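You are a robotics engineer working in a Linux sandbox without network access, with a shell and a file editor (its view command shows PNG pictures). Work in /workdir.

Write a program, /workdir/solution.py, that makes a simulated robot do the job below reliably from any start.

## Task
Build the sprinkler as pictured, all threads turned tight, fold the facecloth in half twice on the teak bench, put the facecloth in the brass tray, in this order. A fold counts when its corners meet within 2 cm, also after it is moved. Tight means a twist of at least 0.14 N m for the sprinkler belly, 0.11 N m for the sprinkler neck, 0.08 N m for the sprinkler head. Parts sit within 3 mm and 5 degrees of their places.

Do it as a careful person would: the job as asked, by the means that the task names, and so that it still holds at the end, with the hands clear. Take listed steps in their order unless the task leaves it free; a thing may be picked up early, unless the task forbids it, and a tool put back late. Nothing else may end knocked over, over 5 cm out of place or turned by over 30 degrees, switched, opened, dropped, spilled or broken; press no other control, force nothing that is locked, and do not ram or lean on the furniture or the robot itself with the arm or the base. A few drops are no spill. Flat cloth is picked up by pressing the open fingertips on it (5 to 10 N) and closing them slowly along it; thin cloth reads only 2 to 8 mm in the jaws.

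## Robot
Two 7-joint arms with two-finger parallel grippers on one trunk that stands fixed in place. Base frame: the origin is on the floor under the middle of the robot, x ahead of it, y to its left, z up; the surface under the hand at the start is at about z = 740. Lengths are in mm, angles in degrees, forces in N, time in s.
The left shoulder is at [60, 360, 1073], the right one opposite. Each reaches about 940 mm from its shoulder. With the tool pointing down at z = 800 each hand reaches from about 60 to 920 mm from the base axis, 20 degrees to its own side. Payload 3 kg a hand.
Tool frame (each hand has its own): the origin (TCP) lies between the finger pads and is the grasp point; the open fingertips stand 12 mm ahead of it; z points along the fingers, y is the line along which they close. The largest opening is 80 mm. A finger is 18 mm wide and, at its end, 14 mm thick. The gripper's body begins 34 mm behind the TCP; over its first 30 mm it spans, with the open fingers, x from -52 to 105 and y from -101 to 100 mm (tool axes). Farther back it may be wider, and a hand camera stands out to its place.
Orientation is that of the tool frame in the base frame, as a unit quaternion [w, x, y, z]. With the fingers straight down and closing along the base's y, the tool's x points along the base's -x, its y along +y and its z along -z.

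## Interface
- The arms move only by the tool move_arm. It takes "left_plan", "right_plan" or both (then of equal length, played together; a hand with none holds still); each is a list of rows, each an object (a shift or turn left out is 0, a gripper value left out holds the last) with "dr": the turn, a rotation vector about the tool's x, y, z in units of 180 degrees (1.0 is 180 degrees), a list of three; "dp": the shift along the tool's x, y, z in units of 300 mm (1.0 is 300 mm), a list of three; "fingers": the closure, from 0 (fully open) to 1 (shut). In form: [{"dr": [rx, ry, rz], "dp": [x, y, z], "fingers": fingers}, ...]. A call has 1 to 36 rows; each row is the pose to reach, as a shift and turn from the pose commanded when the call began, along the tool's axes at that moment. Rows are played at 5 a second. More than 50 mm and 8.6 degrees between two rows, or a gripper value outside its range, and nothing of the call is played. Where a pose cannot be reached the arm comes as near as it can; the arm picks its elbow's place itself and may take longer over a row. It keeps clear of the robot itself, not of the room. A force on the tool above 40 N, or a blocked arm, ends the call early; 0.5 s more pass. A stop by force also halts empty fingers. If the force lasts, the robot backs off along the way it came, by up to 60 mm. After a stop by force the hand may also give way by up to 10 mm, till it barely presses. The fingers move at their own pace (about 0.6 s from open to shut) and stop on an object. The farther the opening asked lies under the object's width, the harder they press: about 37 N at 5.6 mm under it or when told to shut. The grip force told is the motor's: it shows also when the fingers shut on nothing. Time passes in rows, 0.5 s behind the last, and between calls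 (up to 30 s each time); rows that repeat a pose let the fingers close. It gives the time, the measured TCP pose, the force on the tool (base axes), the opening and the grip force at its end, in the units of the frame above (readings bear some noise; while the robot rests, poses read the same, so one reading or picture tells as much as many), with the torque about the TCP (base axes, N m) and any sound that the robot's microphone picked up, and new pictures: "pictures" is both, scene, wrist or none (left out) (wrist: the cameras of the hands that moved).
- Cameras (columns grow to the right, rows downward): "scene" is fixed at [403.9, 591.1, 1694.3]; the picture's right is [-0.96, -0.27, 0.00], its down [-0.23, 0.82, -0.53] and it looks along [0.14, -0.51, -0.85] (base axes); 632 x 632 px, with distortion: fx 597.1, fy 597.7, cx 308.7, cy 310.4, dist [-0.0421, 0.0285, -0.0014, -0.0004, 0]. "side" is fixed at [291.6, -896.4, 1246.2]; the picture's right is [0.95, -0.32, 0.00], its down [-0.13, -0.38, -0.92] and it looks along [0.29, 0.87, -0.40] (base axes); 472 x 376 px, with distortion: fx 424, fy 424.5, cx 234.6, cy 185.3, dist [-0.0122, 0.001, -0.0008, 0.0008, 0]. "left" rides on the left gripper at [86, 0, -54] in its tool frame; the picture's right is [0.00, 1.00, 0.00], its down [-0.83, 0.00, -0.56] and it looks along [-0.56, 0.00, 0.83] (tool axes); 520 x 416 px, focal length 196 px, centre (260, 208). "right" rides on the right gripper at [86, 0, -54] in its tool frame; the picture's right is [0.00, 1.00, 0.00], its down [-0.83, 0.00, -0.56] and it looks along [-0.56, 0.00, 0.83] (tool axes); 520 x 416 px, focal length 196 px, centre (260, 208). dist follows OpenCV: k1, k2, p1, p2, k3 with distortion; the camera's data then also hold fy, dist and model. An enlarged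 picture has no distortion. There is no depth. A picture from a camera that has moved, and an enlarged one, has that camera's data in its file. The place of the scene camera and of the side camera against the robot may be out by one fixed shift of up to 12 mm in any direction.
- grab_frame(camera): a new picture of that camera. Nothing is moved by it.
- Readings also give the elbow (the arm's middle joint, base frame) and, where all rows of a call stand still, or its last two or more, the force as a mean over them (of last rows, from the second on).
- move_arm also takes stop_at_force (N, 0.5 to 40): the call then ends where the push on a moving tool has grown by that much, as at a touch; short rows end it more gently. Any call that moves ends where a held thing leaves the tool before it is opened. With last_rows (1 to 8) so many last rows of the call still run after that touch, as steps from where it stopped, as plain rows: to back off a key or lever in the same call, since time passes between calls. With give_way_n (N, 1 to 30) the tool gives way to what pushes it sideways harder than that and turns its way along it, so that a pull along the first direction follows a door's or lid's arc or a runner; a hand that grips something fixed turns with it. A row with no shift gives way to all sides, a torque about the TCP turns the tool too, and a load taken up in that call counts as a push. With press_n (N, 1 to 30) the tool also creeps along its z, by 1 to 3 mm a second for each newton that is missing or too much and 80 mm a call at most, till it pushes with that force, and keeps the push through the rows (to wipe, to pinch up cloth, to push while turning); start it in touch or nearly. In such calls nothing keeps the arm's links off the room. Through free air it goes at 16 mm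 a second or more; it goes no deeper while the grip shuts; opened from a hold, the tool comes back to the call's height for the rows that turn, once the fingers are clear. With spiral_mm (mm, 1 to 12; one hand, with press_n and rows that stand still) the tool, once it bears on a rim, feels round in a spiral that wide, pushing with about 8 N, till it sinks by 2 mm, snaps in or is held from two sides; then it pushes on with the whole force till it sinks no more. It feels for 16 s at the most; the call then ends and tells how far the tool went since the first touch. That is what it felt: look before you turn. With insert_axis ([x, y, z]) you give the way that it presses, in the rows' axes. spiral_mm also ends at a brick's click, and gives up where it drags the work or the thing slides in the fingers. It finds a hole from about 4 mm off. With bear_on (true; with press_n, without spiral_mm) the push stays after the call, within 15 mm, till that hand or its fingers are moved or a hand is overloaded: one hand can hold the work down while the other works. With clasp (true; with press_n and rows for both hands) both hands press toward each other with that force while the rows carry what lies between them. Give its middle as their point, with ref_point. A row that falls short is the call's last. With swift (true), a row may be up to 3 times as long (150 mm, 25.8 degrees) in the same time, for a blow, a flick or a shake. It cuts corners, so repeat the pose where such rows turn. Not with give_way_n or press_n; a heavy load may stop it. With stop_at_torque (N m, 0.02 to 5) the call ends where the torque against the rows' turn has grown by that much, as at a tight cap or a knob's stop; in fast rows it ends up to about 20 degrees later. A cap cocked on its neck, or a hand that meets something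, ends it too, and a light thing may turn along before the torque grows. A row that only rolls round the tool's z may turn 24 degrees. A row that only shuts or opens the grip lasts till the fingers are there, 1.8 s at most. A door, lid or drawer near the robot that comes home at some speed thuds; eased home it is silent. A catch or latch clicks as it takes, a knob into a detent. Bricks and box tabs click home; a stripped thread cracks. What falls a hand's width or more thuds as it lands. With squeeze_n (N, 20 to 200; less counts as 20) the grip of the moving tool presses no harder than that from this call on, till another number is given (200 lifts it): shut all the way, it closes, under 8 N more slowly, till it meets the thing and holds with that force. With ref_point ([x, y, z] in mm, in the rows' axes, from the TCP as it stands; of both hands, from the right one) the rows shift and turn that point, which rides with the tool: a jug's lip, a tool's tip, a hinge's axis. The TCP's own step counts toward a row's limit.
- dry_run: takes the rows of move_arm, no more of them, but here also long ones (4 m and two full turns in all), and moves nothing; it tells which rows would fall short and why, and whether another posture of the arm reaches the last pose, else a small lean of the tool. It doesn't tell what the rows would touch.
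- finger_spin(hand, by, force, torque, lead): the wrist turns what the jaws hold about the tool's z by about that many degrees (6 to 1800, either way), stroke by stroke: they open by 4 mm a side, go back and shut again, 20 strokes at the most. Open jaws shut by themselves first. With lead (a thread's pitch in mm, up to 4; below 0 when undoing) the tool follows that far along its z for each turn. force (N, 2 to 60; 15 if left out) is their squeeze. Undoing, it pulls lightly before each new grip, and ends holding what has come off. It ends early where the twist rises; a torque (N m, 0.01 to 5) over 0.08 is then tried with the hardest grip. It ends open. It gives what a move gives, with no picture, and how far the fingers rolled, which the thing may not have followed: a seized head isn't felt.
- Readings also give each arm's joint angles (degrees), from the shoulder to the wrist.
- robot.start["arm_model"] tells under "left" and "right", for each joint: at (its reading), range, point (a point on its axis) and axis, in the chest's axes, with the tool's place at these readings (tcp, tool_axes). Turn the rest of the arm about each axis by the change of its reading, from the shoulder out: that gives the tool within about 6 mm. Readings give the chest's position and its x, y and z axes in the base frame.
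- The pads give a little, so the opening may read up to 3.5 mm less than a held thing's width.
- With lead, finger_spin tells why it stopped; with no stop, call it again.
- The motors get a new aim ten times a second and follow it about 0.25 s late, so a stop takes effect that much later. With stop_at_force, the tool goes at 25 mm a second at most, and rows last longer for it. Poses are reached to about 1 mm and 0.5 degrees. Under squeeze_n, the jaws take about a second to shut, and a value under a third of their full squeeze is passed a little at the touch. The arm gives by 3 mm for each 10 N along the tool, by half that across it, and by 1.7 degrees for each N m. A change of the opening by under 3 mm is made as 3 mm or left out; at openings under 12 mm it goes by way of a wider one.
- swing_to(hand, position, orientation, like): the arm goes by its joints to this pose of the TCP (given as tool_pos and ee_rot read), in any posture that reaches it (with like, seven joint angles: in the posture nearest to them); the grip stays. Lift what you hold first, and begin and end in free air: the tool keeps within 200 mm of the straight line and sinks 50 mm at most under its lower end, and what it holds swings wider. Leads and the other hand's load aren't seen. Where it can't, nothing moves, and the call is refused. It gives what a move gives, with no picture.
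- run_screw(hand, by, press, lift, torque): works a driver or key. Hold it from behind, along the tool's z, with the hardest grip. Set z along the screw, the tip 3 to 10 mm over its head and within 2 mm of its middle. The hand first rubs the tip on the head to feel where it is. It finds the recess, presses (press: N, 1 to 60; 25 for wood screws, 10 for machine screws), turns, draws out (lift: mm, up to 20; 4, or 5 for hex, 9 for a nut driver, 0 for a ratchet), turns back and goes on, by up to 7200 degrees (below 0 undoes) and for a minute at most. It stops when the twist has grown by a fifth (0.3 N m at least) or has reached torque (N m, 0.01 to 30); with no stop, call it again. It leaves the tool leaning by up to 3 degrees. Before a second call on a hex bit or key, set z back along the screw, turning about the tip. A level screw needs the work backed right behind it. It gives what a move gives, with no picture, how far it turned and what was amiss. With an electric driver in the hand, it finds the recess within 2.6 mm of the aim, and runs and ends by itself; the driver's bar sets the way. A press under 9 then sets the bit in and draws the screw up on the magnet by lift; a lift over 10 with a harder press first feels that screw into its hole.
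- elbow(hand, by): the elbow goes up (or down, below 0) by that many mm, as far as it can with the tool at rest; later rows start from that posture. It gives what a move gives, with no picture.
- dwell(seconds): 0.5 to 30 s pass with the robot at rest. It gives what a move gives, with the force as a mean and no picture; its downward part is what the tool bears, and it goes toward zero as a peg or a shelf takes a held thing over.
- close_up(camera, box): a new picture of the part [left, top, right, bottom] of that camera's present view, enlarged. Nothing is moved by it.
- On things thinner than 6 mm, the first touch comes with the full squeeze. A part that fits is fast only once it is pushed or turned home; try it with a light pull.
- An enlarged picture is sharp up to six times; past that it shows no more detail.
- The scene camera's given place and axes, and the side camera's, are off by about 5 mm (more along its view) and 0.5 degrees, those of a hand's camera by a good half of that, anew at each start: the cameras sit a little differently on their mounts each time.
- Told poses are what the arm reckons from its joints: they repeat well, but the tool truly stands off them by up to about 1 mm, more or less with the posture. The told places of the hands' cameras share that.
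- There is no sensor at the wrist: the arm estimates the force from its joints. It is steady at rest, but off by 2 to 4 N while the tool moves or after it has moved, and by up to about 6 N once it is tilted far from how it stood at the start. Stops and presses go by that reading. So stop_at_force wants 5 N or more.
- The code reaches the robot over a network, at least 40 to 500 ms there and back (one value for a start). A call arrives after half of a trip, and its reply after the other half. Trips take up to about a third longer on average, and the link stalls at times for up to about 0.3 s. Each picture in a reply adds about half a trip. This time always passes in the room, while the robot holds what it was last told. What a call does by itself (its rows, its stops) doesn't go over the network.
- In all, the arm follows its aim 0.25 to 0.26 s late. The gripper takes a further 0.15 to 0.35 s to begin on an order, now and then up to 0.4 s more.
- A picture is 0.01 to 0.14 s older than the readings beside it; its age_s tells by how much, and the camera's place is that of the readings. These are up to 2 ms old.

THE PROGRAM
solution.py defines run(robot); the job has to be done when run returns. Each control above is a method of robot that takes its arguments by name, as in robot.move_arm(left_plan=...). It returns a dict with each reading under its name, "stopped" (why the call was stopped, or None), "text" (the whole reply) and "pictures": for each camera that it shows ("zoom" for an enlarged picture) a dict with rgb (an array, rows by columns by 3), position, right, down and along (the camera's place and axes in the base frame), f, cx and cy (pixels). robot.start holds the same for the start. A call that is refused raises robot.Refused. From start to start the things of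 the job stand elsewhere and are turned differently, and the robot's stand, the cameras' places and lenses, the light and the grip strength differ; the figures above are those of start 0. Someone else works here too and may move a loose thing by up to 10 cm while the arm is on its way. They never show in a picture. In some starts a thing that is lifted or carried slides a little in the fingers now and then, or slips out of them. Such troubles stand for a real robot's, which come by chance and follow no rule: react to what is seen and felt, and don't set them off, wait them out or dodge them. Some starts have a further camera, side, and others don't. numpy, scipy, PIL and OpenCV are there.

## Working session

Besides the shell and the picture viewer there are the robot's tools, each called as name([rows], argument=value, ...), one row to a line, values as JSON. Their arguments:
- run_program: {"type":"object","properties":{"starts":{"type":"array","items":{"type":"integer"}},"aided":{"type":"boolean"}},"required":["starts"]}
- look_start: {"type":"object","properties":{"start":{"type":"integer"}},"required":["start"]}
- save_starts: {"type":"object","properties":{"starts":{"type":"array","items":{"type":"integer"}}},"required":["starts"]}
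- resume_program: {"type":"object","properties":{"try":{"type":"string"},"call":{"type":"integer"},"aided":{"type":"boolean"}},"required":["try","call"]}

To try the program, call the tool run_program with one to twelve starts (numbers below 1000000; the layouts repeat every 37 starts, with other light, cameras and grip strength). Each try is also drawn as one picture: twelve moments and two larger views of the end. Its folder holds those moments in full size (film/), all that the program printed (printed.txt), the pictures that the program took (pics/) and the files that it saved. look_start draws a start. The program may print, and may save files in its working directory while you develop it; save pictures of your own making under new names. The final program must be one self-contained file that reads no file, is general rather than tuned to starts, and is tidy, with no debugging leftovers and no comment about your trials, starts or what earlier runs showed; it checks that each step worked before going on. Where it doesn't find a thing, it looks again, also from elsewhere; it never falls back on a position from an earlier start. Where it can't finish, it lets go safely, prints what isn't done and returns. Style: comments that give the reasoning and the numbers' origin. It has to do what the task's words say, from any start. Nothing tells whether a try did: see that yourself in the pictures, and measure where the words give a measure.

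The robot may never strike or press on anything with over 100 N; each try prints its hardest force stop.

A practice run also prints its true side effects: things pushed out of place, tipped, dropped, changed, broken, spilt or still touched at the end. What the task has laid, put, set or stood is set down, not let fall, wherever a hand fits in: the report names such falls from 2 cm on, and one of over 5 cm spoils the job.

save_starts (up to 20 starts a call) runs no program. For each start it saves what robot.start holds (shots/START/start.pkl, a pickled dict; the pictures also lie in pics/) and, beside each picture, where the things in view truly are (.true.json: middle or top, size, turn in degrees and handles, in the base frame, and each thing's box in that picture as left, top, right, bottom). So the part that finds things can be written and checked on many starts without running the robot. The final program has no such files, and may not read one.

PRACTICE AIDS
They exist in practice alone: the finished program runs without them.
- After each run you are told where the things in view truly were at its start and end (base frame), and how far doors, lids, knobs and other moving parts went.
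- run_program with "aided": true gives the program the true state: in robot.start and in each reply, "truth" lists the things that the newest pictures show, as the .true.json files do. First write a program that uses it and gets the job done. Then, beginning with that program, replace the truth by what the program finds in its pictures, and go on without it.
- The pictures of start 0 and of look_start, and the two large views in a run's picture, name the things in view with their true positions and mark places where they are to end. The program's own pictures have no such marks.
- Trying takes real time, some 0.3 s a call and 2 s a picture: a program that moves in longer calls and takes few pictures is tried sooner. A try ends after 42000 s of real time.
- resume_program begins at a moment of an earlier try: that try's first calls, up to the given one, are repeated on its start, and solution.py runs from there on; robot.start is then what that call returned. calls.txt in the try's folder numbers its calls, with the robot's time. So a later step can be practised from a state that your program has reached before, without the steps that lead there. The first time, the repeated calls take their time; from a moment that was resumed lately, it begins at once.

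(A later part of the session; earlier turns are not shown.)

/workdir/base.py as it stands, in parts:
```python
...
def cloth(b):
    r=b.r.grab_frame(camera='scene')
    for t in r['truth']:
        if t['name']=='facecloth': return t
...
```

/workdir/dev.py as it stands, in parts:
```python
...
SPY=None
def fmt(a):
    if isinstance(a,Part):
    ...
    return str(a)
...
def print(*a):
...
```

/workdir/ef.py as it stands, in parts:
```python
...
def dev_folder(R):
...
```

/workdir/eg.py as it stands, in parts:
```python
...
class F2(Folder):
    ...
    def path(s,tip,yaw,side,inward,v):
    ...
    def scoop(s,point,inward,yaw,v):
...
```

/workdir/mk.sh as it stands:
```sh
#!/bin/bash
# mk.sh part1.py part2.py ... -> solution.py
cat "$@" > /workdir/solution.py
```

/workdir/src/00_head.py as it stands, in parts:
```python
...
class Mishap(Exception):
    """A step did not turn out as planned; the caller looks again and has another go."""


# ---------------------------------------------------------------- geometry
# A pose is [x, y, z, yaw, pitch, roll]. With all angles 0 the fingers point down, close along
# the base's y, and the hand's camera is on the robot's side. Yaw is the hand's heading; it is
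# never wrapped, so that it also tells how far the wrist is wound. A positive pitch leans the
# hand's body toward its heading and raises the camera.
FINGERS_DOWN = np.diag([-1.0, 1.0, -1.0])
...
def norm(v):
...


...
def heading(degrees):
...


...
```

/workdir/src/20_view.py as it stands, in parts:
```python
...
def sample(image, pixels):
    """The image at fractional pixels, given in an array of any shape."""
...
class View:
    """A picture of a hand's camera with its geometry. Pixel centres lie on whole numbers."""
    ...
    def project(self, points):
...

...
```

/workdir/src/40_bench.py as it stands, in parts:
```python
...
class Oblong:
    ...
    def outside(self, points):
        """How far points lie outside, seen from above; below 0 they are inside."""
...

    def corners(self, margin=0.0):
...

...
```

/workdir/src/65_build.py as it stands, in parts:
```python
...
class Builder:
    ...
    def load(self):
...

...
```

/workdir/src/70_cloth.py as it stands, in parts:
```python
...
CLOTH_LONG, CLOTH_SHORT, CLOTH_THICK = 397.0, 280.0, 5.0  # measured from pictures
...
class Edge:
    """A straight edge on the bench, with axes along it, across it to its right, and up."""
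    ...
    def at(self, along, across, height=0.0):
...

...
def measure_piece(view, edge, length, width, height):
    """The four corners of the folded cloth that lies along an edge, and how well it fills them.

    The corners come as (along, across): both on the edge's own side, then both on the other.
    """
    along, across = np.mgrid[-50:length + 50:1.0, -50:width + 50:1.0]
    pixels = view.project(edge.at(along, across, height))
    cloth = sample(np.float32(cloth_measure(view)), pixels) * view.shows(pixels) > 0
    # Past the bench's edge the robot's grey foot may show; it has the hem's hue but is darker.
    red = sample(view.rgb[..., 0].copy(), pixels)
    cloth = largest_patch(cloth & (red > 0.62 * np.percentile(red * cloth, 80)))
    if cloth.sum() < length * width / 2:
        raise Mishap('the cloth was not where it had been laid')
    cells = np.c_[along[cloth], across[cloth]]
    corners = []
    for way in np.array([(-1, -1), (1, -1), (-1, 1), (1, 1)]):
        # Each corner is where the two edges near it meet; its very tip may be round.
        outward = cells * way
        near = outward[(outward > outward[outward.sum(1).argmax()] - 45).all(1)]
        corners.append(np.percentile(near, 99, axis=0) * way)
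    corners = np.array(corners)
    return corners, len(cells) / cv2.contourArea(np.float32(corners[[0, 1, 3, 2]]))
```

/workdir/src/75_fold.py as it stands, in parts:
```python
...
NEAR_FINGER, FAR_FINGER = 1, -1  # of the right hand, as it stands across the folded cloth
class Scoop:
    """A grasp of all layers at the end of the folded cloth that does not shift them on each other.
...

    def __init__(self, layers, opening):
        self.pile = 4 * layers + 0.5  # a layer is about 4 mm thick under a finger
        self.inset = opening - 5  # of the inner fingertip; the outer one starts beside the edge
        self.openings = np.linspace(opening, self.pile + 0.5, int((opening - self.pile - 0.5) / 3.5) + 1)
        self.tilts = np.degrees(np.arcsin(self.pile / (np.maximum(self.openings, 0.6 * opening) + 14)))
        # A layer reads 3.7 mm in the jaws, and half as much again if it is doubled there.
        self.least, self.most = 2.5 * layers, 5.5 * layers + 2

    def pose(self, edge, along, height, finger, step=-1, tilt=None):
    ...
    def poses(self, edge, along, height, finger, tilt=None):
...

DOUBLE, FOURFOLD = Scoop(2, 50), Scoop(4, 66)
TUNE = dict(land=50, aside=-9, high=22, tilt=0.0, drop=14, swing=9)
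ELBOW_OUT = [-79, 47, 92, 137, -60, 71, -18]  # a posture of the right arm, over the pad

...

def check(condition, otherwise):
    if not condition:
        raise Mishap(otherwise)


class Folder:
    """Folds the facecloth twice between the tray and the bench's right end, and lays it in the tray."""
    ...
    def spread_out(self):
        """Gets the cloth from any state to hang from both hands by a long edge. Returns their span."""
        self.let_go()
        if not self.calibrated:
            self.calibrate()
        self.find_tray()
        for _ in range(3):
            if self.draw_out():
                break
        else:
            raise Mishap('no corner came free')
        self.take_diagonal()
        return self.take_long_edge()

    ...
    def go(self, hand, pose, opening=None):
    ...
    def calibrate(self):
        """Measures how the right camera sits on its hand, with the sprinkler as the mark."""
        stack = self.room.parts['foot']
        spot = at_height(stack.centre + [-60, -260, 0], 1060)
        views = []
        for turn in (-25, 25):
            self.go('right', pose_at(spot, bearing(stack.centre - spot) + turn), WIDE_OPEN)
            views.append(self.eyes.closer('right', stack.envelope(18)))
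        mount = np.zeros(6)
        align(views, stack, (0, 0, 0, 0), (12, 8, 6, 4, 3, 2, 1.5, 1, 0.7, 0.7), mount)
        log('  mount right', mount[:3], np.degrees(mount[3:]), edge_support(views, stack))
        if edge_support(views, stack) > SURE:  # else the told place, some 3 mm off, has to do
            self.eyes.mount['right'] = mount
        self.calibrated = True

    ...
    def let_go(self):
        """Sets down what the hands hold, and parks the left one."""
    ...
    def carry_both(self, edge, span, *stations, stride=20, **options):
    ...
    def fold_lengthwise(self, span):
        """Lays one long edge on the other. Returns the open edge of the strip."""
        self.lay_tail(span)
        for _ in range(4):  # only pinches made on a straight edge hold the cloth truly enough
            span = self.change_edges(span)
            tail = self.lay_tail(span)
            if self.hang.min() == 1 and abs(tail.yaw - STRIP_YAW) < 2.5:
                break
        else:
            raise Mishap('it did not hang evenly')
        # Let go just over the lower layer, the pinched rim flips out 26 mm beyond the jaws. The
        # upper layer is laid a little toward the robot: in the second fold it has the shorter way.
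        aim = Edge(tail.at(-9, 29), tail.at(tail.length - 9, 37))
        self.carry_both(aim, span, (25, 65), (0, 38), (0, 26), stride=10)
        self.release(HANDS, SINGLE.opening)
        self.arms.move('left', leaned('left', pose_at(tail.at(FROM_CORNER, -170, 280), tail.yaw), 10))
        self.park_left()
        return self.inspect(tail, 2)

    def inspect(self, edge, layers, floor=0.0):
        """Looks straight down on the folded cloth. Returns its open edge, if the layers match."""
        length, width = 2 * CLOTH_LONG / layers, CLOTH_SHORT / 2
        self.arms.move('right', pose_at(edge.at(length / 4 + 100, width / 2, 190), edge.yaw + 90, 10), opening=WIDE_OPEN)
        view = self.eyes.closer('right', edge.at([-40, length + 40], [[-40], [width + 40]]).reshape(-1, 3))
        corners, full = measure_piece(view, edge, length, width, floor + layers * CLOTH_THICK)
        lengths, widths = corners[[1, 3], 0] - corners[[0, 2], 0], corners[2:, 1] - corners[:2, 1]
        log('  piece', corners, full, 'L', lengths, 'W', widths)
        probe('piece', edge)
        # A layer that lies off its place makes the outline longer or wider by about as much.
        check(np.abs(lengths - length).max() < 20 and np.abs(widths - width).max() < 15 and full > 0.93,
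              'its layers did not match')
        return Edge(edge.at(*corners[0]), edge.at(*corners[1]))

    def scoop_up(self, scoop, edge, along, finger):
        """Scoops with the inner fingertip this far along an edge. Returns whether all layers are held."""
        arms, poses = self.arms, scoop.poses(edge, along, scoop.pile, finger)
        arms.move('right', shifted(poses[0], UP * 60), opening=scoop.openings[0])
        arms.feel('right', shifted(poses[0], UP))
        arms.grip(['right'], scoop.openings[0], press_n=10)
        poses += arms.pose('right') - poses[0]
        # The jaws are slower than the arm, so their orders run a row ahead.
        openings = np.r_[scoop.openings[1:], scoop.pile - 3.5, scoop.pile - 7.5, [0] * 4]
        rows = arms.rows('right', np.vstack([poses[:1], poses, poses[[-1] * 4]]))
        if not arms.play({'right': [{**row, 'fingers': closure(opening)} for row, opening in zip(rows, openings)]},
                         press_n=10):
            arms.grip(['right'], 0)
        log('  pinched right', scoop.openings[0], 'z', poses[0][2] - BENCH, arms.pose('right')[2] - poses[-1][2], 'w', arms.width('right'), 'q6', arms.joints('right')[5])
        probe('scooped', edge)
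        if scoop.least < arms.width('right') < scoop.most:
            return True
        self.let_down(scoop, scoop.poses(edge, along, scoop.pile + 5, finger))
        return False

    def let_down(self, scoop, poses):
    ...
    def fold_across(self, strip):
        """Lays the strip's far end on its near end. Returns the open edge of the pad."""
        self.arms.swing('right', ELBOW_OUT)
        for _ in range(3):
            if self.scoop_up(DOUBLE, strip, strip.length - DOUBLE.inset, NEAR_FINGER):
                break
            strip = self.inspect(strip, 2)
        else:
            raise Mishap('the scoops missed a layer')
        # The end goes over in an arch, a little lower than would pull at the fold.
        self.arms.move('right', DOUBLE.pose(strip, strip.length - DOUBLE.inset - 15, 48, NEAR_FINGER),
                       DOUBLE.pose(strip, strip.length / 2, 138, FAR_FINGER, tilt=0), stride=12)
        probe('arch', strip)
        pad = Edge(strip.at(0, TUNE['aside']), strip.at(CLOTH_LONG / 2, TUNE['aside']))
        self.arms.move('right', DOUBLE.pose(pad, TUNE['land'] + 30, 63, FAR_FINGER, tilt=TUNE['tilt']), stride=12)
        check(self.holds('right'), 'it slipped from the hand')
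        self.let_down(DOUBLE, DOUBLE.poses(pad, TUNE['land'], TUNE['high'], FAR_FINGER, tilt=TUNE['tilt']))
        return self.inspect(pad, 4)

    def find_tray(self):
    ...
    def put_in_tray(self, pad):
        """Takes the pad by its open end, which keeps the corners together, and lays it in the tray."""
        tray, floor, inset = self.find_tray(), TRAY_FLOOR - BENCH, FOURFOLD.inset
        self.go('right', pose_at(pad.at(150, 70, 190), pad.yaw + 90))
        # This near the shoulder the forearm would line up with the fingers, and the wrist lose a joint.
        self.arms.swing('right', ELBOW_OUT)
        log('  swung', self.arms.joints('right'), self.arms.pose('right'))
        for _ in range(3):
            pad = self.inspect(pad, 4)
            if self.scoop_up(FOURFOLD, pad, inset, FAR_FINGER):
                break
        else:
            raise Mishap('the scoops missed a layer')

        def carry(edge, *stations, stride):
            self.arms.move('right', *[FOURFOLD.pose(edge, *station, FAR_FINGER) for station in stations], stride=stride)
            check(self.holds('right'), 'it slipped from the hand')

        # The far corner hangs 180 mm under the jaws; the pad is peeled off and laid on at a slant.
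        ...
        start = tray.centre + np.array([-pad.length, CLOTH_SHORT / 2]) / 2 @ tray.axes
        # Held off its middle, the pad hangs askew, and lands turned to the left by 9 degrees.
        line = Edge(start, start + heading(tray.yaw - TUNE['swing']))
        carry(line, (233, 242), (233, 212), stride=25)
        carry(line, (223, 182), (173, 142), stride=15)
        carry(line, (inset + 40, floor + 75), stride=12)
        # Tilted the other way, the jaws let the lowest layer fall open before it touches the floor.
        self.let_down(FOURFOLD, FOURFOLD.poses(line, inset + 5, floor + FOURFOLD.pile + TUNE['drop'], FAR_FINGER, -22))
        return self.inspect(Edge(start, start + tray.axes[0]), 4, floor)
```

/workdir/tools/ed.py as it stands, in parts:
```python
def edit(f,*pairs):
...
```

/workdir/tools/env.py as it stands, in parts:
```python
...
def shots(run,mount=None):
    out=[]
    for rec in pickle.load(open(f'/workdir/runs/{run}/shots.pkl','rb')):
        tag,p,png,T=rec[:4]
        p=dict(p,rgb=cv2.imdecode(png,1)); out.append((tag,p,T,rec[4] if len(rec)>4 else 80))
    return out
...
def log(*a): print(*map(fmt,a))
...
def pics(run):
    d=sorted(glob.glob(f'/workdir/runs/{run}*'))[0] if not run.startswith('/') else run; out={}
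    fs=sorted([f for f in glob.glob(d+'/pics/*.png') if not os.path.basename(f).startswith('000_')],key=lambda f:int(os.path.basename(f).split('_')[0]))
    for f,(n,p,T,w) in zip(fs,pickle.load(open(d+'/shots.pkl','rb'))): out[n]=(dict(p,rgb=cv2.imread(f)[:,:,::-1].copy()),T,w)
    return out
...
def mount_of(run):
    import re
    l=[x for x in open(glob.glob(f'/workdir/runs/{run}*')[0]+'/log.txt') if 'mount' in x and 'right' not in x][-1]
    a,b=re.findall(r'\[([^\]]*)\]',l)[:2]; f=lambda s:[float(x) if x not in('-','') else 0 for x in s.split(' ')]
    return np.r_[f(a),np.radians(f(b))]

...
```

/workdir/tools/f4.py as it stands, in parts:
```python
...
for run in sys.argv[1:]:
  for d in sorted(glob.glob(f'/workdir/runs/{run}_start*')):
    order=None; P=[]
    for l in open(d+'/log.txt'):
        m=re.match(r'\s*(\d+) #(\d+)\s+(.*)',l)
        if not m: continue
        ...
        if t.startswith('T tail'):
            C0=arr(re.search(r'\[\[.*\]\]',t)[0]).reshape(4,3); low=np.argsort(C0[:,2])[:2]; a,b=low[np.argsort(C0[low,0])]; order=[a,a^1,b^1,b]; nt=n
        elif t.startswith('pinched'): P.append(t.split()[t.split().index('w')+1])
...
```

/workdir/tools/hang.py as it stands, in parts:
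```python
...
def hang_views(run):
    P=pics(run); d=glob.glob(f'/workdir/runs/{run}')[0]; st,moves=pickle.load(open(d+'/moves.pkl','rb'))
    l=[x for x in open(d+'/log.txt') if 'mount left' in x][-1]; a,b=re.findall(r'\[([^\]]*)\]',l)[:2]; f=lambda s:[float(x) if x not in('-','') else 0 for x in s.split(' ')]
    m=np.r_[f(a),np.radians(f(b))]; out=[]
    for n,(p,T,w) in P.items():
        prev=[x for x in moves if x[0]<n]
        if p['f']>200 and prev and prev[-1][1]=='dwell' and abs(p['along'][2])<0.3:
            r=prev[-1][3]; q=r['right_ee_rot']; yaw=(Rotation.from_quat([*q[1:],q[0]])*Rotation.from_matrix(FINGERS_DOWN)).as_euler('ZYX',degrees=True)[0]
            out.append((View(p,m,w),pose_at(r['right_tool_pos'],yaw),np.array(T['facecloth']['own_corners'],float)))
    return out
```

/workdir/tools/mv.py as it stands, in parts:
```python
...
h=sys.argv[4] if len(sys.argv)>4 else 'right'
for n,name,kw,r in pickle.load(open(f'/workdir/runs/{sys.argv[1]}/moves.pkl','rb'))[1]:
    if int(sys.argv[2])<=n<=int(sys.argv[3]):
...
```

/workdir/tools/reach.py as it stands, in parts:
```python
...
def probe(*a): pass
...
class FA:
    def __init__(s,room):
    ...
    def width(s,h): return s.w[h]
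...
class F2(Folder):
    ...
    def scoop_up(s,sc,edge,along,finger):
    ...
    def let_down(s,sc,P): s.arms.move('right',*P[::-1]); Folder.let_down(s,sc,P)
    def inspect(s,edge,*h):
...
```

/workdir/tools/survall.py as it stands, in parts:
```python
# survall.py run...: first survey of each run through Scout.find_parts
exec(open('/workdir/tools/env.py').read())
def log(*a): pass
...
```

```bash
cd /workdir && cat tools/env.py; cat > tools/pieces.py <<'E'
# pieces.py RUN...: all inspections as (tag, view, edge, layers, floor, true corners) -> yields
exec(open('/workdir/tools/env.py').read())
import re,os
def arr(s): return np.array([float(x) if x not in('-','') else 0 for x in re.sub(r'[\[\]]','',s).split(' ')])
def pieces(*runs):
  for run in runs:
    for d in sorted(glob.glob(f'/workdir/runs/{run}_start*')):
        if not os.path.exists(d+'/shots.pkl'): continue
        sh=pickle.load(open(d+'/shots.pkl','rb')); st,mv=pickle.load(open(d+'/moves.pkl','rb'))
        fs=sorted([f for f in glob.glob(d+'/pics/*.png') if not os.path.basename(f).startswith('000_')],key=lambda f:int(os.path.basename(f).split('_')[0]))[-len(sh):]
        mount=np.zeros(6); L=open(d+'/log.txt').read().split('\n')
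        for l,l2 in zip(L,L[1:]):
            m=re.match(r'\s*(\d+) #(\d+)\s+(.*)',l)
            if not m: continue
            n,t=int(m[2]),m[3]
            if t.startswith('mount right'): v=arr(' '.join(re.findall(r'\[.*?\]',t))); mount=np.r_[v[:3],np.radians(v[3:])]
            if t.startswith('piece') and 'T piece' in l2:
                i=[j for j,s in enumerate(sh) if s[0]==n][0]; r=[x for x in mv if x[0]<n][-1][3]
                w,x,y,z=r['right_ee_rot']; yaw=(Rotation.from_quat([x,y,z,w])*Rotation.from_matrix(FINGERS_DOWN)).as_euler('ZYX',degrees=True)[0]-90
                C=arr(re.search(r'\[\[.*\]\]',l2)[0]).reshape(4,3); layers=2 if arr(re.search(r'L (\[.*?\])',t)[1])[0]>300 else 4
                e=Edge(np.zeros(3),heading(yaw)); p=np.array(r['right_tool_pos'])-e.at(CLOTH_LONG/2/layers+100,70,190)
                e=Edge(p,p+heading(yaw)*2*CLOTH_LONG/layers); tray=sh[i][2].get('tray')
                floor=4.0 if tray and norm((e.at(100,70)-tray['centre'])[:2])<60 else 0.0
                yield f'{run}_{d.split("start")[1]}#{n}',View({**sh[i][1],'rgb':cv2.imread(fs[i])[...,::-1].copy()},mount,80),e,layers,floor,C
def spread(C,layers):
    D=spatial.distance.squareform(spatial.distance.pdist(C[:,:2]))
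    return D.max() if layers==4 else max(D[0,1],D[2,3])
E
cat > tools/ev1.py <<'E'
exec(open('/workdir/tools/pieces.py').read())
ims=[]
for tag,v,e,layers,floor,C in pieces(*sys.argv[1:]):
    Ln=2*CLOTH_LONG/layers; h=floor+layers*CLOTH_THICK
    c,full=measure_piece(v,e,Ln,140,h)
    al,ac=np.mgrid[-50:Ln+50:1.0,-50:190:1.0]; px=v.project(e.at(al,ac,h))
    rgb=sample(cv2.GaussianBlur(v.rgb.astype(np.float32),(0,0),1),px)
    g=np.log(rgb[...,1]+8); g=cv2.GaussianBlur(g,(0,0),1.5); gr=np.hypot(*np.gradient(g))
    inner=np.zeros(al.shape,np.uint8); cv2.fillConvexPoly(inner,np.int32(c[[0,1,3,2]][:,::-1]+50),1); inner=ndimage.distance_transform_edt(inner)>35
    if layers==2: inner&=np.abs(al-Ln/2)>30
    print(tag,layers,floor,'spread %.0f'%spread(C,layers),'p99 %.3f p99.7 %.3f max %.3f'%(*np.percentile(gr[inner],[99,99.7]),gr[inner].max()),fmt(c.round()),'%.2f'%full)
E
python3 tools/ev1.py 048 049 050 > /tmp/ev1.txt; sort -k7 -n /tmp/ev1.txt | awk '{print}' | tail -32; wc -l /tmp/ev1.txt; cat /tmp/plan1.txt
```

```text
import glob
for _f in sorted(glob.glob('/workdir/src/*.py')): exec(compile(open(_f).read(),_f,'exec'))
import pickle, json, sys, time
sys.path.insert(0,'/workdir/tools')
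from montage import montage
SH={s.name:s for s in (FOOT,BELLY,THIMBLE,NECK,COLLAR,HEAD)}
def shots(run,mount=None):
    out=[]
    for rec in pickle.load(open(f'/workdir/runs/{run}/shots.pkl','rb')):
        tag,p,png,T=rec[:4]
        p=dict(p,rgb=cv2.imdecode(png,1)); out.append((tag,p,T,rec[4] if len(rec)>4 else 80))
    return out
def filepic(n):
    p=json.load(open(n+'.json')); p['rgb']=cv2.imread(n+'.png')[:,:,::-1].copy(); return p
def overlay(view,parts,S=1,crop=None,col=(255,0,255)):
    im=cv2.resize(view.rgb[:,:,::-1],None,fx=S,fy=S,interpolation=cv2.INTER_CUBIC)
    fr=cv2.resize(view.free,None,fx=S,fy=S,interpolation=cv2.INTER_NEAREST); im[fr==0]=im[fr==0]*0.6+np.array([80,0,0])
    for p in parts:
        for q in (view.project(p.edges(view.place)[0])+0.5)*S-0.5:
            if np.abs(q).max()<1e4: cv2.circle(im,tuple((q*4).round().astype(int).tolist()),4 if S>1 else 2,col,-1,cv2.LINE_AA,2)
    if crop:
        c=((view.project(parts[0].centre)+0.5)*S); r=parts[0].shape.reach*1.25*view.scale(parts[0].centre)*S
        M=np.array([[1,0,r-c[0]],[0,1,r-c[1]]])*crop/(2*r); im=cv2.warpAffine(im,M,(crop,crop),flags=cv2.INTER_AREA)
    return im
import os
exec(open('/workdir/dev.py').read().split("def log(")[0])
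def log(*a): print(*map(fmt,a))
class _S: truth={}
SPY=_S()
def pics(run):
    d=sorted(glob.glob(f'/workdir/runs/{run}*'))[0] if not run.startswith('/') else run; out={}
    fs=sorted([f for f in glob.glob(d+'/pics/*.png') if not os.path.basename(f).startswith('000_')],key=lambda f:int(os.path.basename(f).split('_')[0]))
    for f,(n,p,T,w) in zip(fs,pickle.load(open(d+'/shots.pkl','rb'))): out[n]=(dict(p,rgb=cv2.imread(f)[:,:,::-1].copy()),T,w)
    return out
def mosaic(P,ns,m):
    ps=[P[n][0] for n in ns]; rgb=np.vstack([np.hstack([ps[0]['rgb'],ps[1]['rgb']]),np.hstack([ps[2]['rgb'],ps[3]['rgb']])])
    return View({**ps[0],'rgb':rgb},m,80)
def mount_of(run):
    import re
    l=[x for x in open(glob.glob(f'/workdir/runs/{run}*')[0]+'/log.txt') if 'mount' in x and 'right' not in x][-1]
    a,b=re.findall(r'\[([^\]]*)\]',l)[:2]; f=lambda s:[float(x) if x not in('-','') else 0 for x in s.split(' ')]
    return np.r_[f(a),np.radians(f(b))]

def survey_views(run,k=0):
    P=pics(run); N=list(P); m=mount_of(run); i=[j for j,n in enumerate(N) if P[n][0]['f']<200][k]
    SPY.truth=P[N[i+12]][1]
    return [View(P[N[i]][0],m,80)]+[mosaic(P,N[i+1+4*j:i+5+4*j],m) for j in range(3)]
048_6#145 4 0.0 spread 21 p99 0.012 p99.7 0.013 max 0.015 [[2 -2] [200 -4] [2 137] [197 139]] 1.02
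048_6#160 4 4.0 spread 20 p99 0.012 p99.7 0.013 max 0.018 [[-1 6] [196 26] [-15 145] [185 165]] 1.01
048_9#245 4 0.0 spread 17 p99 0.012 p99.7 0.014 max 0.019 [[2 3] [204 -4] [-0 140] [202 137]] 1.00
049_0#92 2 0.0 spread 19 p99 0.012 p99.7 0.013 max 0.017 [[-15 5] [395 -8] [-6 136] [405 129]] 0.99
048_11#131 4 0.0 spread 18 p99 0.013 p99.7 0.014 max 0.017 [[-2 1] [203 -1] [-0 138] [196 142]] 1.00
048_11#146 4 4.0 spread 33 p99 0.013 p99.7 0.015 max 0.019 [[-2 4] [196 20] [-10 145] [186 160]] 0.98
048_12#136 4 0.0 spread 24 p99 0.013 p99.7 0.015 max 0.017 [[-0 -1] [202 -14] [4 136] [201 132]] 0.99
048_12#141 4 0.0 spread 23 p99 0.013 p99.7 0.014 max 0.017 [[-1 1] [201 -2] [-3 139] [195 142]] 0.99
048_12#156 4 4.0 spread 178 p99 0.013 p99.7 0.015 max 0.018 [[-8 11] [207 9] [-13 143] [186 165]] 0.96
048_22#104 4 0.0 spread 30 p99 0.013 p99.7 0.015 max 0.018 [[-7 3] [196 -19] [8 137] [202 127]] 0.98
048_25#103 4 0.0 spread 26 p99 0.013 p99.7 0.015 max 0.017 [[-1 2] [202 1] [3 139] [196 145]] 1.00
048_31#130 4 0.0 spread 12 p99 0.013 p99.7 0.015 max 0.018 [[-1 3] [202 1] [5 142] [196 142]] 1.01
048_31#282 4 0.0 spread 13 p99 0.013 p99.7 0.014 max 0.018 [[-1 1] [203 -1] [-2 141] [201 141]] 1.00
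049_0#105 4 0.0 spread 15 p99 0.013 p99.7 0.015 max 0.019 [[15 1] [211 -9] [19 137] [210 133]] 0.99
048_11#113 2 0.0 spread 10 p99 0.014 p99.7 0.018 max 0.021 [[-4 1] [393 -2] [-7 136] [400 136]] 0.99
048_11#126 4 0.0 spread 18 p99 0.014 p99.7 0.015 max 0.020 [[-6 1] [199 -8] [-0 139] [196 135]] 0.99
048_20#131 4 0.0 spread 19 p99 0.014 p99.7 0.017 max 0.022 [[-4 -1] [200 -9] [1 138] [198 135]] 1.00
048_20#138 4 0.0 spread 19 p99 0.014 p99.7 0.017 max 0.021 [[-2 -1] [203 -2] [0 138] [198 141]] 1.00
048_20#153 4 4.0 spread 36 p99 0.014 p99.7 0.016 max 0.019 [[0 12] [204 21] [-13 145] [188 158]] 0.99
048_25#96 4 0.0 spread 25 p99 0.014 p99.7 0.015 max 0.019 [[-6 2] [197 -13] [5 138] [199 134]] 0.99
048_31#123 4 0.0 spread 12 p99 0.014 p99.7 0.015 max 0.018 [[-1 -3] [202 -7] [7 137] [197 135]] 1.01
048_31#150 4 0.0 spread 22 p99 0.014 p99.7 0.015 max 0.018 [[-1 3] [197 -1] [8 148] [198 141]] 1.01
048_31#277 4 0.0 spread 13 p99 0.014 p99.7 0.016 max 0.020 [[-4 0] [199 -8] [-2 140] [201 135]] 1.00
048_31#389 4 0.0 spread 23 p99 0.014 p99.7 0.015 max 0.020 [[-6 -0] [196 -12] [1 138] [198 135]] 1.00
048_31#396 4 0.0 spread 24 p99 0.014 p99.7 0.015 max 0.019 [[-1 2] [202 0] [0 140] [198 146]] 1.00
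048_31#406 4 0.0 spread 27 p99 0.014 p99.7 0.016 max 0.019 [[5 -2] [198 -3] [-1 136] [195 143]] 1.01
048_31#416 4 0.0 spread 17 p99 0.014 p99.7 0.016 max 0.021 [[-3 -10] [192 -1] [-10 133] [188 146]] 0.98
048_31#140 4 0.0 spread 30 p99 0.015 p99.7 0.016 max 0.020 [[-2 -10] [200 -2] [3 138] [196 140]] 1.00
048_4#124 4 4.0 spread 32 p99 0.015 p99.7 0.018 max 0.027 [[-6 5] [209 15] [2 147] [198 153]] 1.00
048_12#268 4 0.0 spread 37 p99 0.092 p99.7 0.103 max 0.112 [[-1 0] [196 -0] [10 146] [199 142]] 0.97
048_12#261 4 0.0 spread 38 p99 0.094 p99.7 0.107 max 0.123 [[1 -11] [197 -10] [11 136] [199 133]] 0.97
048_12#283 4 4.0 spread 32 p99 0.143 p99.7 0.160 max 0.186 [[-3 3] [191 24] [-14 146] [181 162]] 0.93
54 /tmp/ev1.txt
0 belly99>(0,0,w58+14)99>(-28,63,w58+14)8 3
1 [collar0 ok] belly99>(52,-39,w58+14)8 thimble76>(0,0,w26+14)76>(-24,52,w20+14)0 neck96>(-14,-14,w21+14)96>(-32,62,w26+14)0 7
2 incomplete
3 belly99>(-20,64,w58+14)15 neck96>(44,-52,w12+14)0 collar27>(16,-11,w29+14)0 3
4 belly99>(-36,63,w58+14)0 neck96>(21,21,w21+14)96>(-32,62,w26+14)0 head134>(0,49,w27+14)85>(-32,54,w27+14)8 6
5 belly99>(0,0,w58+14)99>(-28,63,w58+14)8 neck96>(-32,64,w21+14)0 collar0>(7,7,w29+14)0 head0>(21,21,w27+14)0 11
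6 [head0 ok] belly102>(0,0,w58+14)102>(-36,63,w58+14)0 neck96>(-16,65,w26+14)15 collar25>(12,37,w29+14)0>(7,7,w29+14)0>(7,7,w29+14)0 11
7 belly99>(-36,63,w58+14)0 neck96>(0,0,w21+14)96>(-32,62,w26+14)0 4
8 belly99>(40,-44,w58+14)15 thimble180>(36,-32,w20+14)112>(-16,18,w20+14)76>(-24,52,w20+14)0 neck96>(48,-48,w12+14)0 collar0>(14,14,w29+14)0 head180>(56,-32,w27+14)92>(52,-34,w27+14)8 10
9 belly99>(-36,63,w58+14)0 neck96>(0,0,w25+14)96>(-32,62,w26+14)0 collar32>(24,-8,w29+14)0 head2 4
10 [collar0 ok] belly99>(52,-39,w58+14)8 neck96>(-7,-7,w17+14)96>(-32,62,w26+14)0 6
11 [collar0 ok] belly99>(-36,63,w58+14)0 thimble76>(48,-28,w20+14)0 neck96>(-32,64,w21+14)0 head94>(35,35,w30+14)94>(-32,54,w27+14)8 8
12 [head0 ok] belly99>(-36,63,w58+14)0 thimble0>(7,7,w20+14)0 neck96>(-28,-28,w27+14)96>(-32,62,w26+14)0 collar23>(-24,-1,w29+14)0 12
13 [collar0 ok] thimble76>(-16,60,w20+14)0 neck96>(-32,64,w21+14)0 head0>(14,14,w27+14)0 4
14 [head0 ok] belly99>(-20,64,w58+14)15 thimble76>(0,0,w21+14)76>(-24,52,w20+14)0 neck96>(-32,64,w21+14)0 collar0>(-7,-7,w29+14)0 7
15 belly99>(-36,63,w58+14)0 thimble0>(14,14,w20+14)0 neck96>(0,0,w21+14)96>(-32,62,w26+14)0 collar0>(21,21,w29+14)0 head75>(56,-19,w26+14)0 9
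16 [collar0 ok] belly99>(48,-43,w58+14)8 thimble0>(7,7,w20+14)0 neck91>(-7,-7,w17+14)91>(-32,62,w26+14)0 head180>(56,-32,w26+14)92>(52,-34,w27+14)8 15
17 [collar0 ok] [head0 ok] belly99>(-20,64,w58+14)15 thimble0>(21,21,w20+14)0 neck96>(-14,-14,w25+14)96>(52,-42,w12+14)0 8
18 incomplete
19 belly99>(40,-44,w58+14)15 neck96>(48,-40,w22+14)8 2
20 neck96>(-7,-7,w17+14)96>(-32,62,w26+14)0 collar0>(14,14,w29+14)0 head0>(7,7,w27+14)0 8
21 [collar0 ok] [head0 ok] belly99>(52,-39,w58+14)8 neck94>(21,21,w21+14)94>(-24,70,w21+14)0 7
22 belly99>(0,0,w58+14)99>(-36,63,w58+14)0 neck96>(48,-48,w12+14)0 4
23 [collar0 ok] belly99>(-36,63,w58+14)0 thimble76>(21,21,w26+14)76>(52,-24,w20+14)0 neck96>(28,-53,w19+14)15 head180>(56,-32,w27+14)92>(52,-34,w27+14)8 9
24 [collar0 ok] belly99>(0,0,w58+14)99>(-20,64,w58+14)15 neck96>(-32,64,w21+14)0 4
25 thimble0>(14,14,w20+14)0 neck96>(40,-41,w23+14)15 head0>(7,7,w27+14)0 9
26 belly99>(52,-39,w58+14)8 thimble0>(7,7,w20+14)0 neck96>(48,-40,w22+14)8 collar45>(24,54,w29+14)15 head0>(7,7,w27+14)0 11
27 [collar0 ok] head0>(7,7,w27+14)0 5
28 [collar0 ok] [head180 ok] belly99>(-28,63,w58+14)8 neck96>(-32,64,w21+14)0 head94>(-20,59,w27+14)15 7
29 neck96>(32,-49,w22+14)15 collar33>(4,37,w29+14)0 2
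30 belly99>(-36,63,w58+14)0 thimble0>(28,28,w20+14)0 neck96>(-28,60,w26+14)8 collar0>(21,21,w29+14)0 8
31 belly99>(36,-48,w58+14)15 1
32 belly99>(14,14,w58+14)99>(-36,63,w58+14)0 thimble0>(-7,-7,w20+14)0 head0>(7,7,w27+14)0 11
33 belly99>(0,0,w58+14)99>(-36,63,w58+14)0 neck96>(48,-48,w12+14)0 4
34 belly99>(52,-39,w58+14)8 neck96>(-14,-14,w21+14)96>(-32,62,w26+14)0 collar46>(44,-2,w29+14)0 head75>(0,0,w28+14)75>(-32,43,w27+14)0 10
35 belly99>(-36,63,w58+14)0 thimble76>(0,0,w21+14)76>(52,-24,w20+14)0 neck96>(-16,65,w21+14)15 collar27>(-28,-1,w29+14)0 head180>(-28,52,w27+14)100>(-20,59,w27+14)15 9
36 belly99>(-28,63,w58+14)8 neck96>(21,21,w25+14)96>(-32,62,w26+14)0 5Traceback (most recent call last):
  File "/workdir/tools/ev1.py", line 3, in <module>
    for tag,v,e,layers,floor,C in pieces(*sys.argv[1:]):
                                  ~~~~~~^^^^^^^^^^^^^^^
  File "<string>", line 20, in pieces
TypeError: 'NoneType' object is not subscriptable
```

```bash
cd /workdir && sed -i "s/if t.startswith('piece') and 'T piece' in l2:/if t.startswith('piece') and 'T piece' in l2 and ' L ' in t:/" tools/pieces.py && python3 tools/ev1.py 041 049 050 > /tmp/ev2.txt; sort -k11 -n /tmp/ev2.txt | tail -22; wc -l /tmp/ev2.txt
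```

```text
050_11#797 4 4.0 spread 17 p99 0.024 p99.7 0.029 max 0.034 [[-13 17] [180 -14] [-4 145] [194 131]] 0.98
049_11#113 2 0.0 spread 15 p99 0.015 p99.7 0.020 max 0.037 [[-11 1] [392 -1] [-11 137] [399 136]] 0.99
050_5#643 2 0.0 spread 22 p99 0.009 p99.7 0.011 max 0.046 [[-14 4] [394 -10] [-10 134] [404 127]] 1.00
041_11#242 4 0.0 spread 19 p99 0.033 p99.7 0.041 max 0.048 [[57 3] [248 -5] [61 142] [248 138]] 0.97
041_11#249 4 0.0 spread 19 p99 0.028 p99.7 0.039 max 0.048 [[47 2] [248 1] [49 140] [245 142]] 0.96
050_35#701 2 0.0 spread 14 p99 0.012 p99.7 0.013 max 0.051 [[-16 8] [391 -3] [-8 139] [399 137]] 0.96
050_30#656 2 0.0 spread 15 p99 0.010 p99.7 0.012 max 0.055 [[-11 9] [389 -4] [-5 139] [401 129]] 1.00
050_11#614 2 0.0 spread 31 p99 0.049 p99.7 0.062 max 0.073 [[-15 -18] [391 -22] [-0 123] [399 118]] 0.91
041_10#317 4 4.0 spread 21 p99 0.064 p99.7 0.085 max 0.112 [[84 -1] [248 -16] [92 131] [248 124]] 0.98
041_25#362 4 0.0 spread 18 p99 0.013 p99.7 0.016 max 0.112 [[46 3] [248 -2] [52 138] [247 141]] 0.99
041_24#338 4 0.0 spread 23 p99 0.100 p99.7 0.111 max 0.119 [[56 6] [248 3] [63 143] [248 139]] 1.00
041_24#346 4 0.0 spread 23 p99 0.101 p99.7 0.112 max 0.124 [[50 1] [248 -1] [55 138] [248 136]] 1.00
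041_24#367 4 4.0 spread 27 p99 0.107 p99.7 0.119 max 0.124 [[54 3] [248 -6] [55 139] [248 133]] 1.00
050_30#676 4 0.0 spread 34 p99 0.105 p99.7 0.115 max 0.126 [[-2 1] [193 -2] [3 143] [195 140]] 0.98
050_30#670 4 0.0 spread 34 p99 0.106 p99.7 0.117 max 0.129 [[4 -3] [199 -8] [10 139] [201 135]] 0.98
041_10#297 4 0.0 spread 32 p99 0.062 p99.7 0.091 max 0.134 [[65 8] [248 7] [68 147] [248 148]] 1.00
041_10#304 4 0.0 spread 33 p99 0.059 p99.7 0.084 max 0.137 [[49 -1] [248 -1] [50 139] [247 141]] 0.98
041_3#345 4 4.0 spread 182 p99 0.122 p99.7 0.147 max 0.206 [[64 24] [248 -43] [65 152] [248 144]] 0.92
041_3#332 4 0.0 spread 211 p99 0.151 p99.7 0.194 max 0.210 [[33 2] [247 -11] [18 152] [231 168]] 0.90
050_30#691 4 4.0 spread 60 p99 0.176 p99.7 0.190 max 0.226 [[-17 -12] [183 -16] [-10 125] [188 126]] 1.00
050_30#698 4 4.0 spread 55 p99 0.186 p99.7 0.200 max 0.232 [[1 0] [199 -2] [6 136] [203 140]] 1.00
041_3#324 4 0.0 spread 212 p99 0.166 p99.7 0.216 max 0.239 [[77 -8] [248 -30] [72 143] [248 143]] 0.89
119 /tmp/ev2.txt
```

```bash
cd /workdir && cat src/40_bench.py; cat tools/ed.py; grep -h "tray err" runs/050_start*/log.txt | awk '{print $5,$6,$7}' | tr '\n' ';'
```

```text
# ---------------------------------------------------------------- the bench and what stands on it
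# Hues as log(red / green) and log(blue / green). The teak's own is measured in each picture,
# and the others count from it, which takes out the colour of the light.
TEAK_HUE = np.array([0.29, -0.44])
BOARD_HUE = np.array([-0.40, 0.45])
PAPER_HUE = np.array([-0.26, 0.35])
BOARD_TOP, TRAY_FLOOR, TRAY_RIM = BENCH + 10, BENCH + 4, BENCH + 18
BOARD_SIZE, TRAY_SIZE = (300, 220), (280, 210)
BENCH_LENGTH = 1295.0
LEAFLET_WIDTH = 420.0
LEAFLET_SECTION = np.array([(0, 0), (134, 265), (193, 0)], float)  # depth and height of the easel


def likeness(hue, wanted, spread=0.11):
    return np.exp(-0.5 * (norm(hue - wanted) / spread) ** 2)


def commonest(hues, guess):
    """The peak of these hues that lies nearest to a guess."""
    for reach in (0.2, 0.12, 0.08):
        near = hues[norm(hues - guess) < reach]
        guess = np.median(near, axis=0) if len(near) > 50 else guess
    return guess


def tint(view):
    """The picture's hues, counted from the teak's."""
    return view.hue - commonest(view.hue[::4, ::4].reshape(-1, 2), TEAK_HUE)


class Oblong:
    """A level rectangle."""

    def __init__(self, centre, yaw, size):
        self.centre, self.yaw, self.half = np.array(centre, float), yaw, np.array(size) / 2
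        self.axes = np.array([heading(yaw), heading(yaw + 90)])

    def local(self, points):
        return (points - self.centre) @ self.axes.T

    def outside(self, points):
        """How far points lie outside, seen from above; below 0 they are inside."""
        return (np.abs(self.local(points)) - self.half).max(-1)

    def corners(self, margin=0.0):
        signs = np.array([(-1, -1), (1, -1), (1, 1), (-1, 1)])
        return self.centre + signs * (self.half + margin) @ self.axes

    def rim(self, z):
        corners = self.corners()
        points = np.linspace(corners, np.roll(corners, 1, axis=0), 50).reshape(-1, 3)
        return points * [1, 1, 0] + z * UP


class Chart:
    """A level grid; rows run along x and columns along y."""

    def __init__(self, low, high, step):
        self.step = step
        self.x, self.y = (np.arange(low[k], high[k], step) for k in (0, 1))

    def points(self, z):
        return np.stack(np.broadcast_arrays(self.x[:, None], self.y, z), -1)

    def draw(self, views, measure, z):
        """A measure of the pictures, as the mean over those that show each cell; else 0."""
        total, count = 0.0, 0.0
        for view in views:
            pixels = view.project(self.points(z))
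            shown = view.shows(pixels)
            total = total + shown * sample(np.float32(measure(view)), pixels)
            count = count + shown
        return np.float32(total / np.maximum(count, 1))

    def find_oblong(self, views, measure, size, z, yaws):
        """Where the measure is high inside such a rectangle and low round it; and how clearly."""
        drawn = self.draw(views, measure, z)
        reach = self.step * int(np.hypot(*size) / 2 / self.step + 8)
        around = Chart([-reach] * 2, [reach + 1] * 2, self.step).points(0.0)
        best = (None, -1.0)
        for yaw in yaws:
            outside = Oblong((0, 0, 0), yaw, size).outside(around)
            kernel = np.float32(-outside * np.exp(-0.5 * (outside / 6) ** 2))
            score = cv2.filter2D(drawn, -1, kernel / np.abs(kernel).sum(),
                                 borderType=cv2.BORDER_CONSTANT)
            i, j = np.unravel_index(score.argmax(), score.shape)
            if score[i, j] > best[1]:
                best = (Oblong((self.x[i], self.y[j], z), yaw, size), score[i, j])
        return best


def find_outline(name, views, measure, size, z, beyond=150.0, least=0.3):
    """Finds a rectangular thing anywhere before the robot: first roughly, then to 1.5 mm."""
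    rough, _ = Chart((beyond, -500), (1000, 700), 5.0).find_oblong(
        views, measure, size, z, np.arange(-36, 37, 3))
    reach = max(size) / 2 + 70
    fine, clear = Chart(rough.centre - reach, rough.centre + reach, 1.5).find_oblong(
        views, measure, size, z, rough.yaw + np.arange(-3, 3.1, 0.75))
    if clear < least:
        raise Mishap(f'the {name} was not seen')
    return fine


def teak_measure(view):
    return likeness(tint(view), 0)


def find_tray(views):
    def measure(view):
        # The brass shows yellow or, where it mirrors a lamp, white; but never bluish and dim.
        # The cloth is as wide as the tray is long, so it must count neither way.
        hue = tint(view)
        return (1 - 2 * np.maximum(likeness(hue, 0), likeness(hue, BOARD_HUE))) * (pink_measure(view) <= 0)
    return find_outline('tray', views, measure, TRAY_SIZE, TRAY_RIM - 4)


class Layout:
    """Where the bench ends, and where the board, the tray and the leaflet are."""

    def __init__(self, views):
        def showing(hue):
            return lambda view: likeness(tint(view), hue) - teak_measure(view)

        self.board = find_outline('board', views, showing(BOARD_HUE),
                                  np.array(BOARD_SIZE) - 6, BOARD_TOP)  # less its bare edge
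        self.board.half += 3
        self.tray = find_tray(views)
        # The leaflet leans back, so only the strip along its foot lies where the chart puts it.
        self.leaflet = find_outline('leaflet', views, showing(PAPER_HUE), (30, LEAFLET_WIDTH),
                                    BENCH + 5, beyond=self.board.centre[0] + 160, least=0.15)
        # The bench stands square to the robot, with a wall at its left end.
        chart = Chart((150, self.board.centre[1] - 400), (800, self.board.centre[1] + 700), 2.0)
        teak = chart.draw(views, lambda view: 2 * teak_measure(view) - 1, BENCH)
        rise = ndimage.gaussian_filter1d(teak.mean(1), 2, order=1)
        self.front = chart.x[(rise * (chart.x < self.board.centre[0] - 120)).argmax()]
        fall = ndimage.gaussian_filter1d(teak[chart.x > self.front].mean(0), 3, order=1)
        self.wall = chart.y[(fall * (chart.y > self.board.centre[1] + 200)).argmin()]

    def floor(self, points):
        """The height of the surface under these points."""
        return np.select([self.tray.outside(points) < 0, self.board.outside(points) < 0],
                         [TRAY_RIM, BOARD_TOP], BENCH)

    def solids(self):
        """Points along the edges of the board and the tray, and all over the leaflet."""
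        depth, height = np.vstack([np.linspace(a, b, 16) for a, b in
                                   zip(LEAFLET_SECTION, LEAFLET_SECTION[1:])]).T[..., None]
        front = at_height(self.leaflet.centre, BENCH) - self.leaflet.half[0] * self.leaflet.axes[0]
        section = front + depth * self.leaflet.axes[0] + height * UP
        along = np.linspace(-1, 1, 24)[:, None, None] * (LEAFLET_WIDTH / 2 + 8) * self.leaflet.axes[1]
        return np.vstack([self.board.rim(BOARD_TOP), self.tray.rim(TRAY_RIM),
                          (section + along).reshape(-1, 3)])
def edit(f,*pairs):
    s=open(f).read()
    for a,b in pairs:
        assert s.count(a)==1,(f,s.count(a),a); s=s.replace(a,b)
    open(f,'w').write(s)
def block(f,start,end,new):
    s=open(f).read(); i=s.index(start); j=s.index(end,i) if end else len(s); open(f,'w').write(s[:i]+new+s[j:])
[1.5 1.5] -0.25;[1.5 1.5] -0.25;[1.5 3] -0.25;[1.5 3] -0.25;[1.5 3] -0.25;[0.5 1.5] -0.75;[0.5 -0.5] -0.75;[0.5 0.5] -0.25;[0.5 0.5] -0.25;[0.5 0.5] -0.25;[0.5 2] -0.25;[0.5 2] -0.25;[0.5 2] -0.25;[1.5 3.5] -0.75;[1.5 1.5] 0;[0.5 1.5] 0.5;[0.5 2] -0.25;[-1 1.5] -0.25;[0.5 1.5] -0.25;[0.5 2] -0.25;[0.5 1.5] -0.25;[0.5 1.5] -0.25;[0.5 1.5] 0.5;[0.5 2] -0.25;[-0.5 3] 0;[-0.5 3] 0;[-0.5 3] -1;[1 1.5] -1;[-2 3] -0.75;[-0.5 3] -0.75;[0.5 3] 0;[-1 3] 0;
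```

```bash
cd /workdir && cp src/75_fold.py old_75_fold_050.txt && python3 - <<'E'
exec(open('tools/ed.py').read())
f='src/70_cloth.py'
edit(f,('''    """The four corners of the folded cloth that lies along an edge, and how well it fills them.

    The corners come as (along, across): both on the edge's own side, then both on the other.
    """''','''    """The four corners of the folded cloth that lies along an edge, if it fills them and is smooth.

    The corners come as (along, across): both on the edge's own side, then both on the other.
    """'''),
('''    if cloth.sum() < length * width / 2:
        raise Mishap('the cloth was not where it had been laid')
''','''    check(cloth.sum() > length * width / 2, 'it was not where it had been laid')
'''),
('''    return corners, len(cells) / cv2.contourArea(np.float32(corners[[0, 1, 3, 2]]))
''','''    # Over a smooth top the shading changes by under 3 % in a mm; at a flap's edge, by over 6 %.
    # The white stripe across the cloth's middle is left out.
    shading = np.hypot(*np.gradient(cv2.GaussianBlur(sample(view.light, pixels), (0, 0), 1.5)))
    inside = ndimage.distance_transform_edt(ndimage.binary_fill_holes(cloth)) > 35
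    rough = np.percentile(shading[inside & (np.abs(along - CLOTH_LONG / 2) > 30)], 99)
    full = len(cells) / cv2.contourArea(np.float32(corners[[0, 1, 3, 2]]))
    log('  piece', corners, full, 'L', corners[[1, 3], 0] - corners[[0, 2], 0], 'W', corners[2:, 1] - corners[:2, 1], 'rough', rough * 100)
    probe('piece', edge)
    check(full > 0.93 and rough < 0.045, 'a part of it had turned over')
    return corners
'''))
f='src/00_head.py'
edit(f,('''has another go."""
''','''has another go."""


def check(condition, otherwise):
    if not condition:
        raise Mishap(otherwise)
'''))
f='src/75_fold.py'
edit(f,('''def check(condition, otherwise):
    if not condition:
        raise Mishap(otherwise)


''',''),
('''    def __init__(self, layers, opening):
        self.pile =''','''    def __init__(self, layers, opening, least, most):
        self.least, self.most = least, most  # what the jaws then read
        self.pile ='''),
('''        # A layer reads 3.7 mm in the jaws, and half as much again if it is doubled there.
        self.least, self.most = 2.5 * layers, 5.5 * layers + 2
''',''),
('''DOUBLE, FOURFOLD = Scoop(2, 50), Scoop(4, 66)
TUNE = dict(land=50, aside=-9, high=22, tilt=0.0, drop=14, swing=9)
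''','''# A layer reads about 3.7 mm in the jaws, and up to half as much again if it is doubled there.
DOUBLE, FOURFOLD = Scoop(2, 50, 7, 14), Scoop(4, 66, 11, 24)
TUNE = dict(land=38, aside=-5, high=22, tilt=0.0, drop=14, swing=9, along=-6, near=26, far=39)
'''),
('''        aim = Edge(tail.at(-9, 29), tail.at(tail.length - 9, 37))
        self.carry_both(aim, span, (25, 65), (0, 38), (0, 26), stride=10)
''','''        aim = Edge(tail.at(TUNE['along'], TUNE['near']), tail.at(tail.length + TUNE['along'], TUNE['far']))
        self.carry_both(aim, span, (25, 65), (0, 38), (0, 26), stride=10)
        probe('laid', tail)
'''),
('''        return self.inspect(tail, 2)
''','''        self.inspect(tail, 2)
        return tail
'''),
('''"""Lays one long edge on the other. Returns the open edge of the strip."""''','''"""Lays one long edge on the other. Returns the lower one."""'''),
('''        corners, full = measure_piece(view,''','''        corners = measure_piece(view,'''),
('''        log('  piece', corners, full, 'L', lengths, 'W', widths)
        probe('piece', edge)
''',''),
('''        check(np.abs(lengths - length).max() < 20 and np.abs(widths - width).max() < 15 and full > 0.93,
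              'its layers did not match')''','''        check(np.abs(lengths - length).max() < 20 and np.abs(widths - width).max() < 15, 'its layers did not match')'''),
('''        """Scoops with the inner fingertip this far along an edge. Returns whether all layers are held."""''','''        """Scoops with the inner fingertip this far along an edge."""'''),
('''        if scoop.least < arms.width('right') < scoop.most:
            return True
        self.let_down(scoop, scoop.poses(edge, along, scoop.pile + 5, finger))
        return False
''','''        if not scoop.least < arms.width('right') < scoop.most:
            self.let_down(scoop, scoop.poses(edge, along, scoop.pile + 5, finger))
            raise Mishap('the scoop missed a layer')
'''),
('''        for _ in range(3):
            if self.scoop_up(DOUBLE, strip, strip.length - DOUBLE.inset, NEAR_FINGER):
                break
            strip = self.inspect(strip, 2)
        else:
            raise Mishap('the scoops missed a layer')
''','''        self.scoop_up(DOUBLE, strip, strip.length - DOUBLE.inset, NEAR_FINGER)
'''),
('''        for _ in range(3):
            pad = self.inspect(pad, 4)
            if self.scoop_up(FOURFOLD, pad, inset, FAR_FINGER):
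                break
        else:
            raise Mishap('the scoops missed a layer')
''','''        pad = self.inspect(pad, 4)
        self.scoop_up(FOURFOLD, pad, inset, FAR_FINGER)
'''),
('''        return self.inspect(Edge(start, start + tray.axes[0]), 4, floor)''','''        pad = self.inspect(Edge(start, start + tray.axes[0]), 4, floor)
        outline = pad.at([0, pad.length], [[0], [CLOTH_SHORT / 2]])
        check(self.find_tray().outside(outline).max() < -5, "it lay on the tray's rim")
        return pad'''),
)
E
cat > e21.py <<'E'
@guarded
def run(R):
    F=dev_folder(R); n=0
    for F.attempt in range(9):
        try:
            F.put_in_tray(F.fold_across(F.fold_lengthwise(F.spread_out()))); log('DONE'); n+=1
        except Mishap as m: print('Facecloth:',m)
        if n==3 or SPY.t>1700: break
    F.let_go()
E
sed -n 75,140p tools/reach.py
```

```text
    def corner_near(s,h,spot,reach,ways): return Corner(s.trail_line().at(DA,100) if reach==150 else spot,np.mean(ways),1)
class FE:
    def closer(s,*a): return None
    def whole(s,*a): return None
for k in (map(int,sys.argv[1].split(',')) if len(sys.argv)>1 and sys.argv[1]!='all' else range(37)):
    R=ROOMS[k]; A=FA(R); F=F2(A,FE(),R); find_tray=lambda v:R.layout.tray; F.calibrated=True
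    try:
        F.put_in_tray(F.fold_across(F.fold_lengthwise(F.spread_out()))); F.let_go()
    except Mishap as e:
        import traceback; print('MISHAP',e,[f.name for f in traceback.extract_tb(e.__traceback__)][1:])
    lim={'q6':25,'swing':-120,'reach left':15,'reach right':15,'link':40,'hand':28,'arms':50,'joint left':8,'joint right':8}
    print(k,{a:b for a,b in A.worst.items() if b[0]<lim.get(a,1)})
```

```bash
cd /workdir && ./mk.sh src/*.py dev.py ef.py e21.py && python3 -c "import ast;ast.parse(open('solution.py').read())" && timeout 250 python3 tools/reach.py 1,7,8 50 -135
```

```text
1 {}
7 {}
8 {}
```

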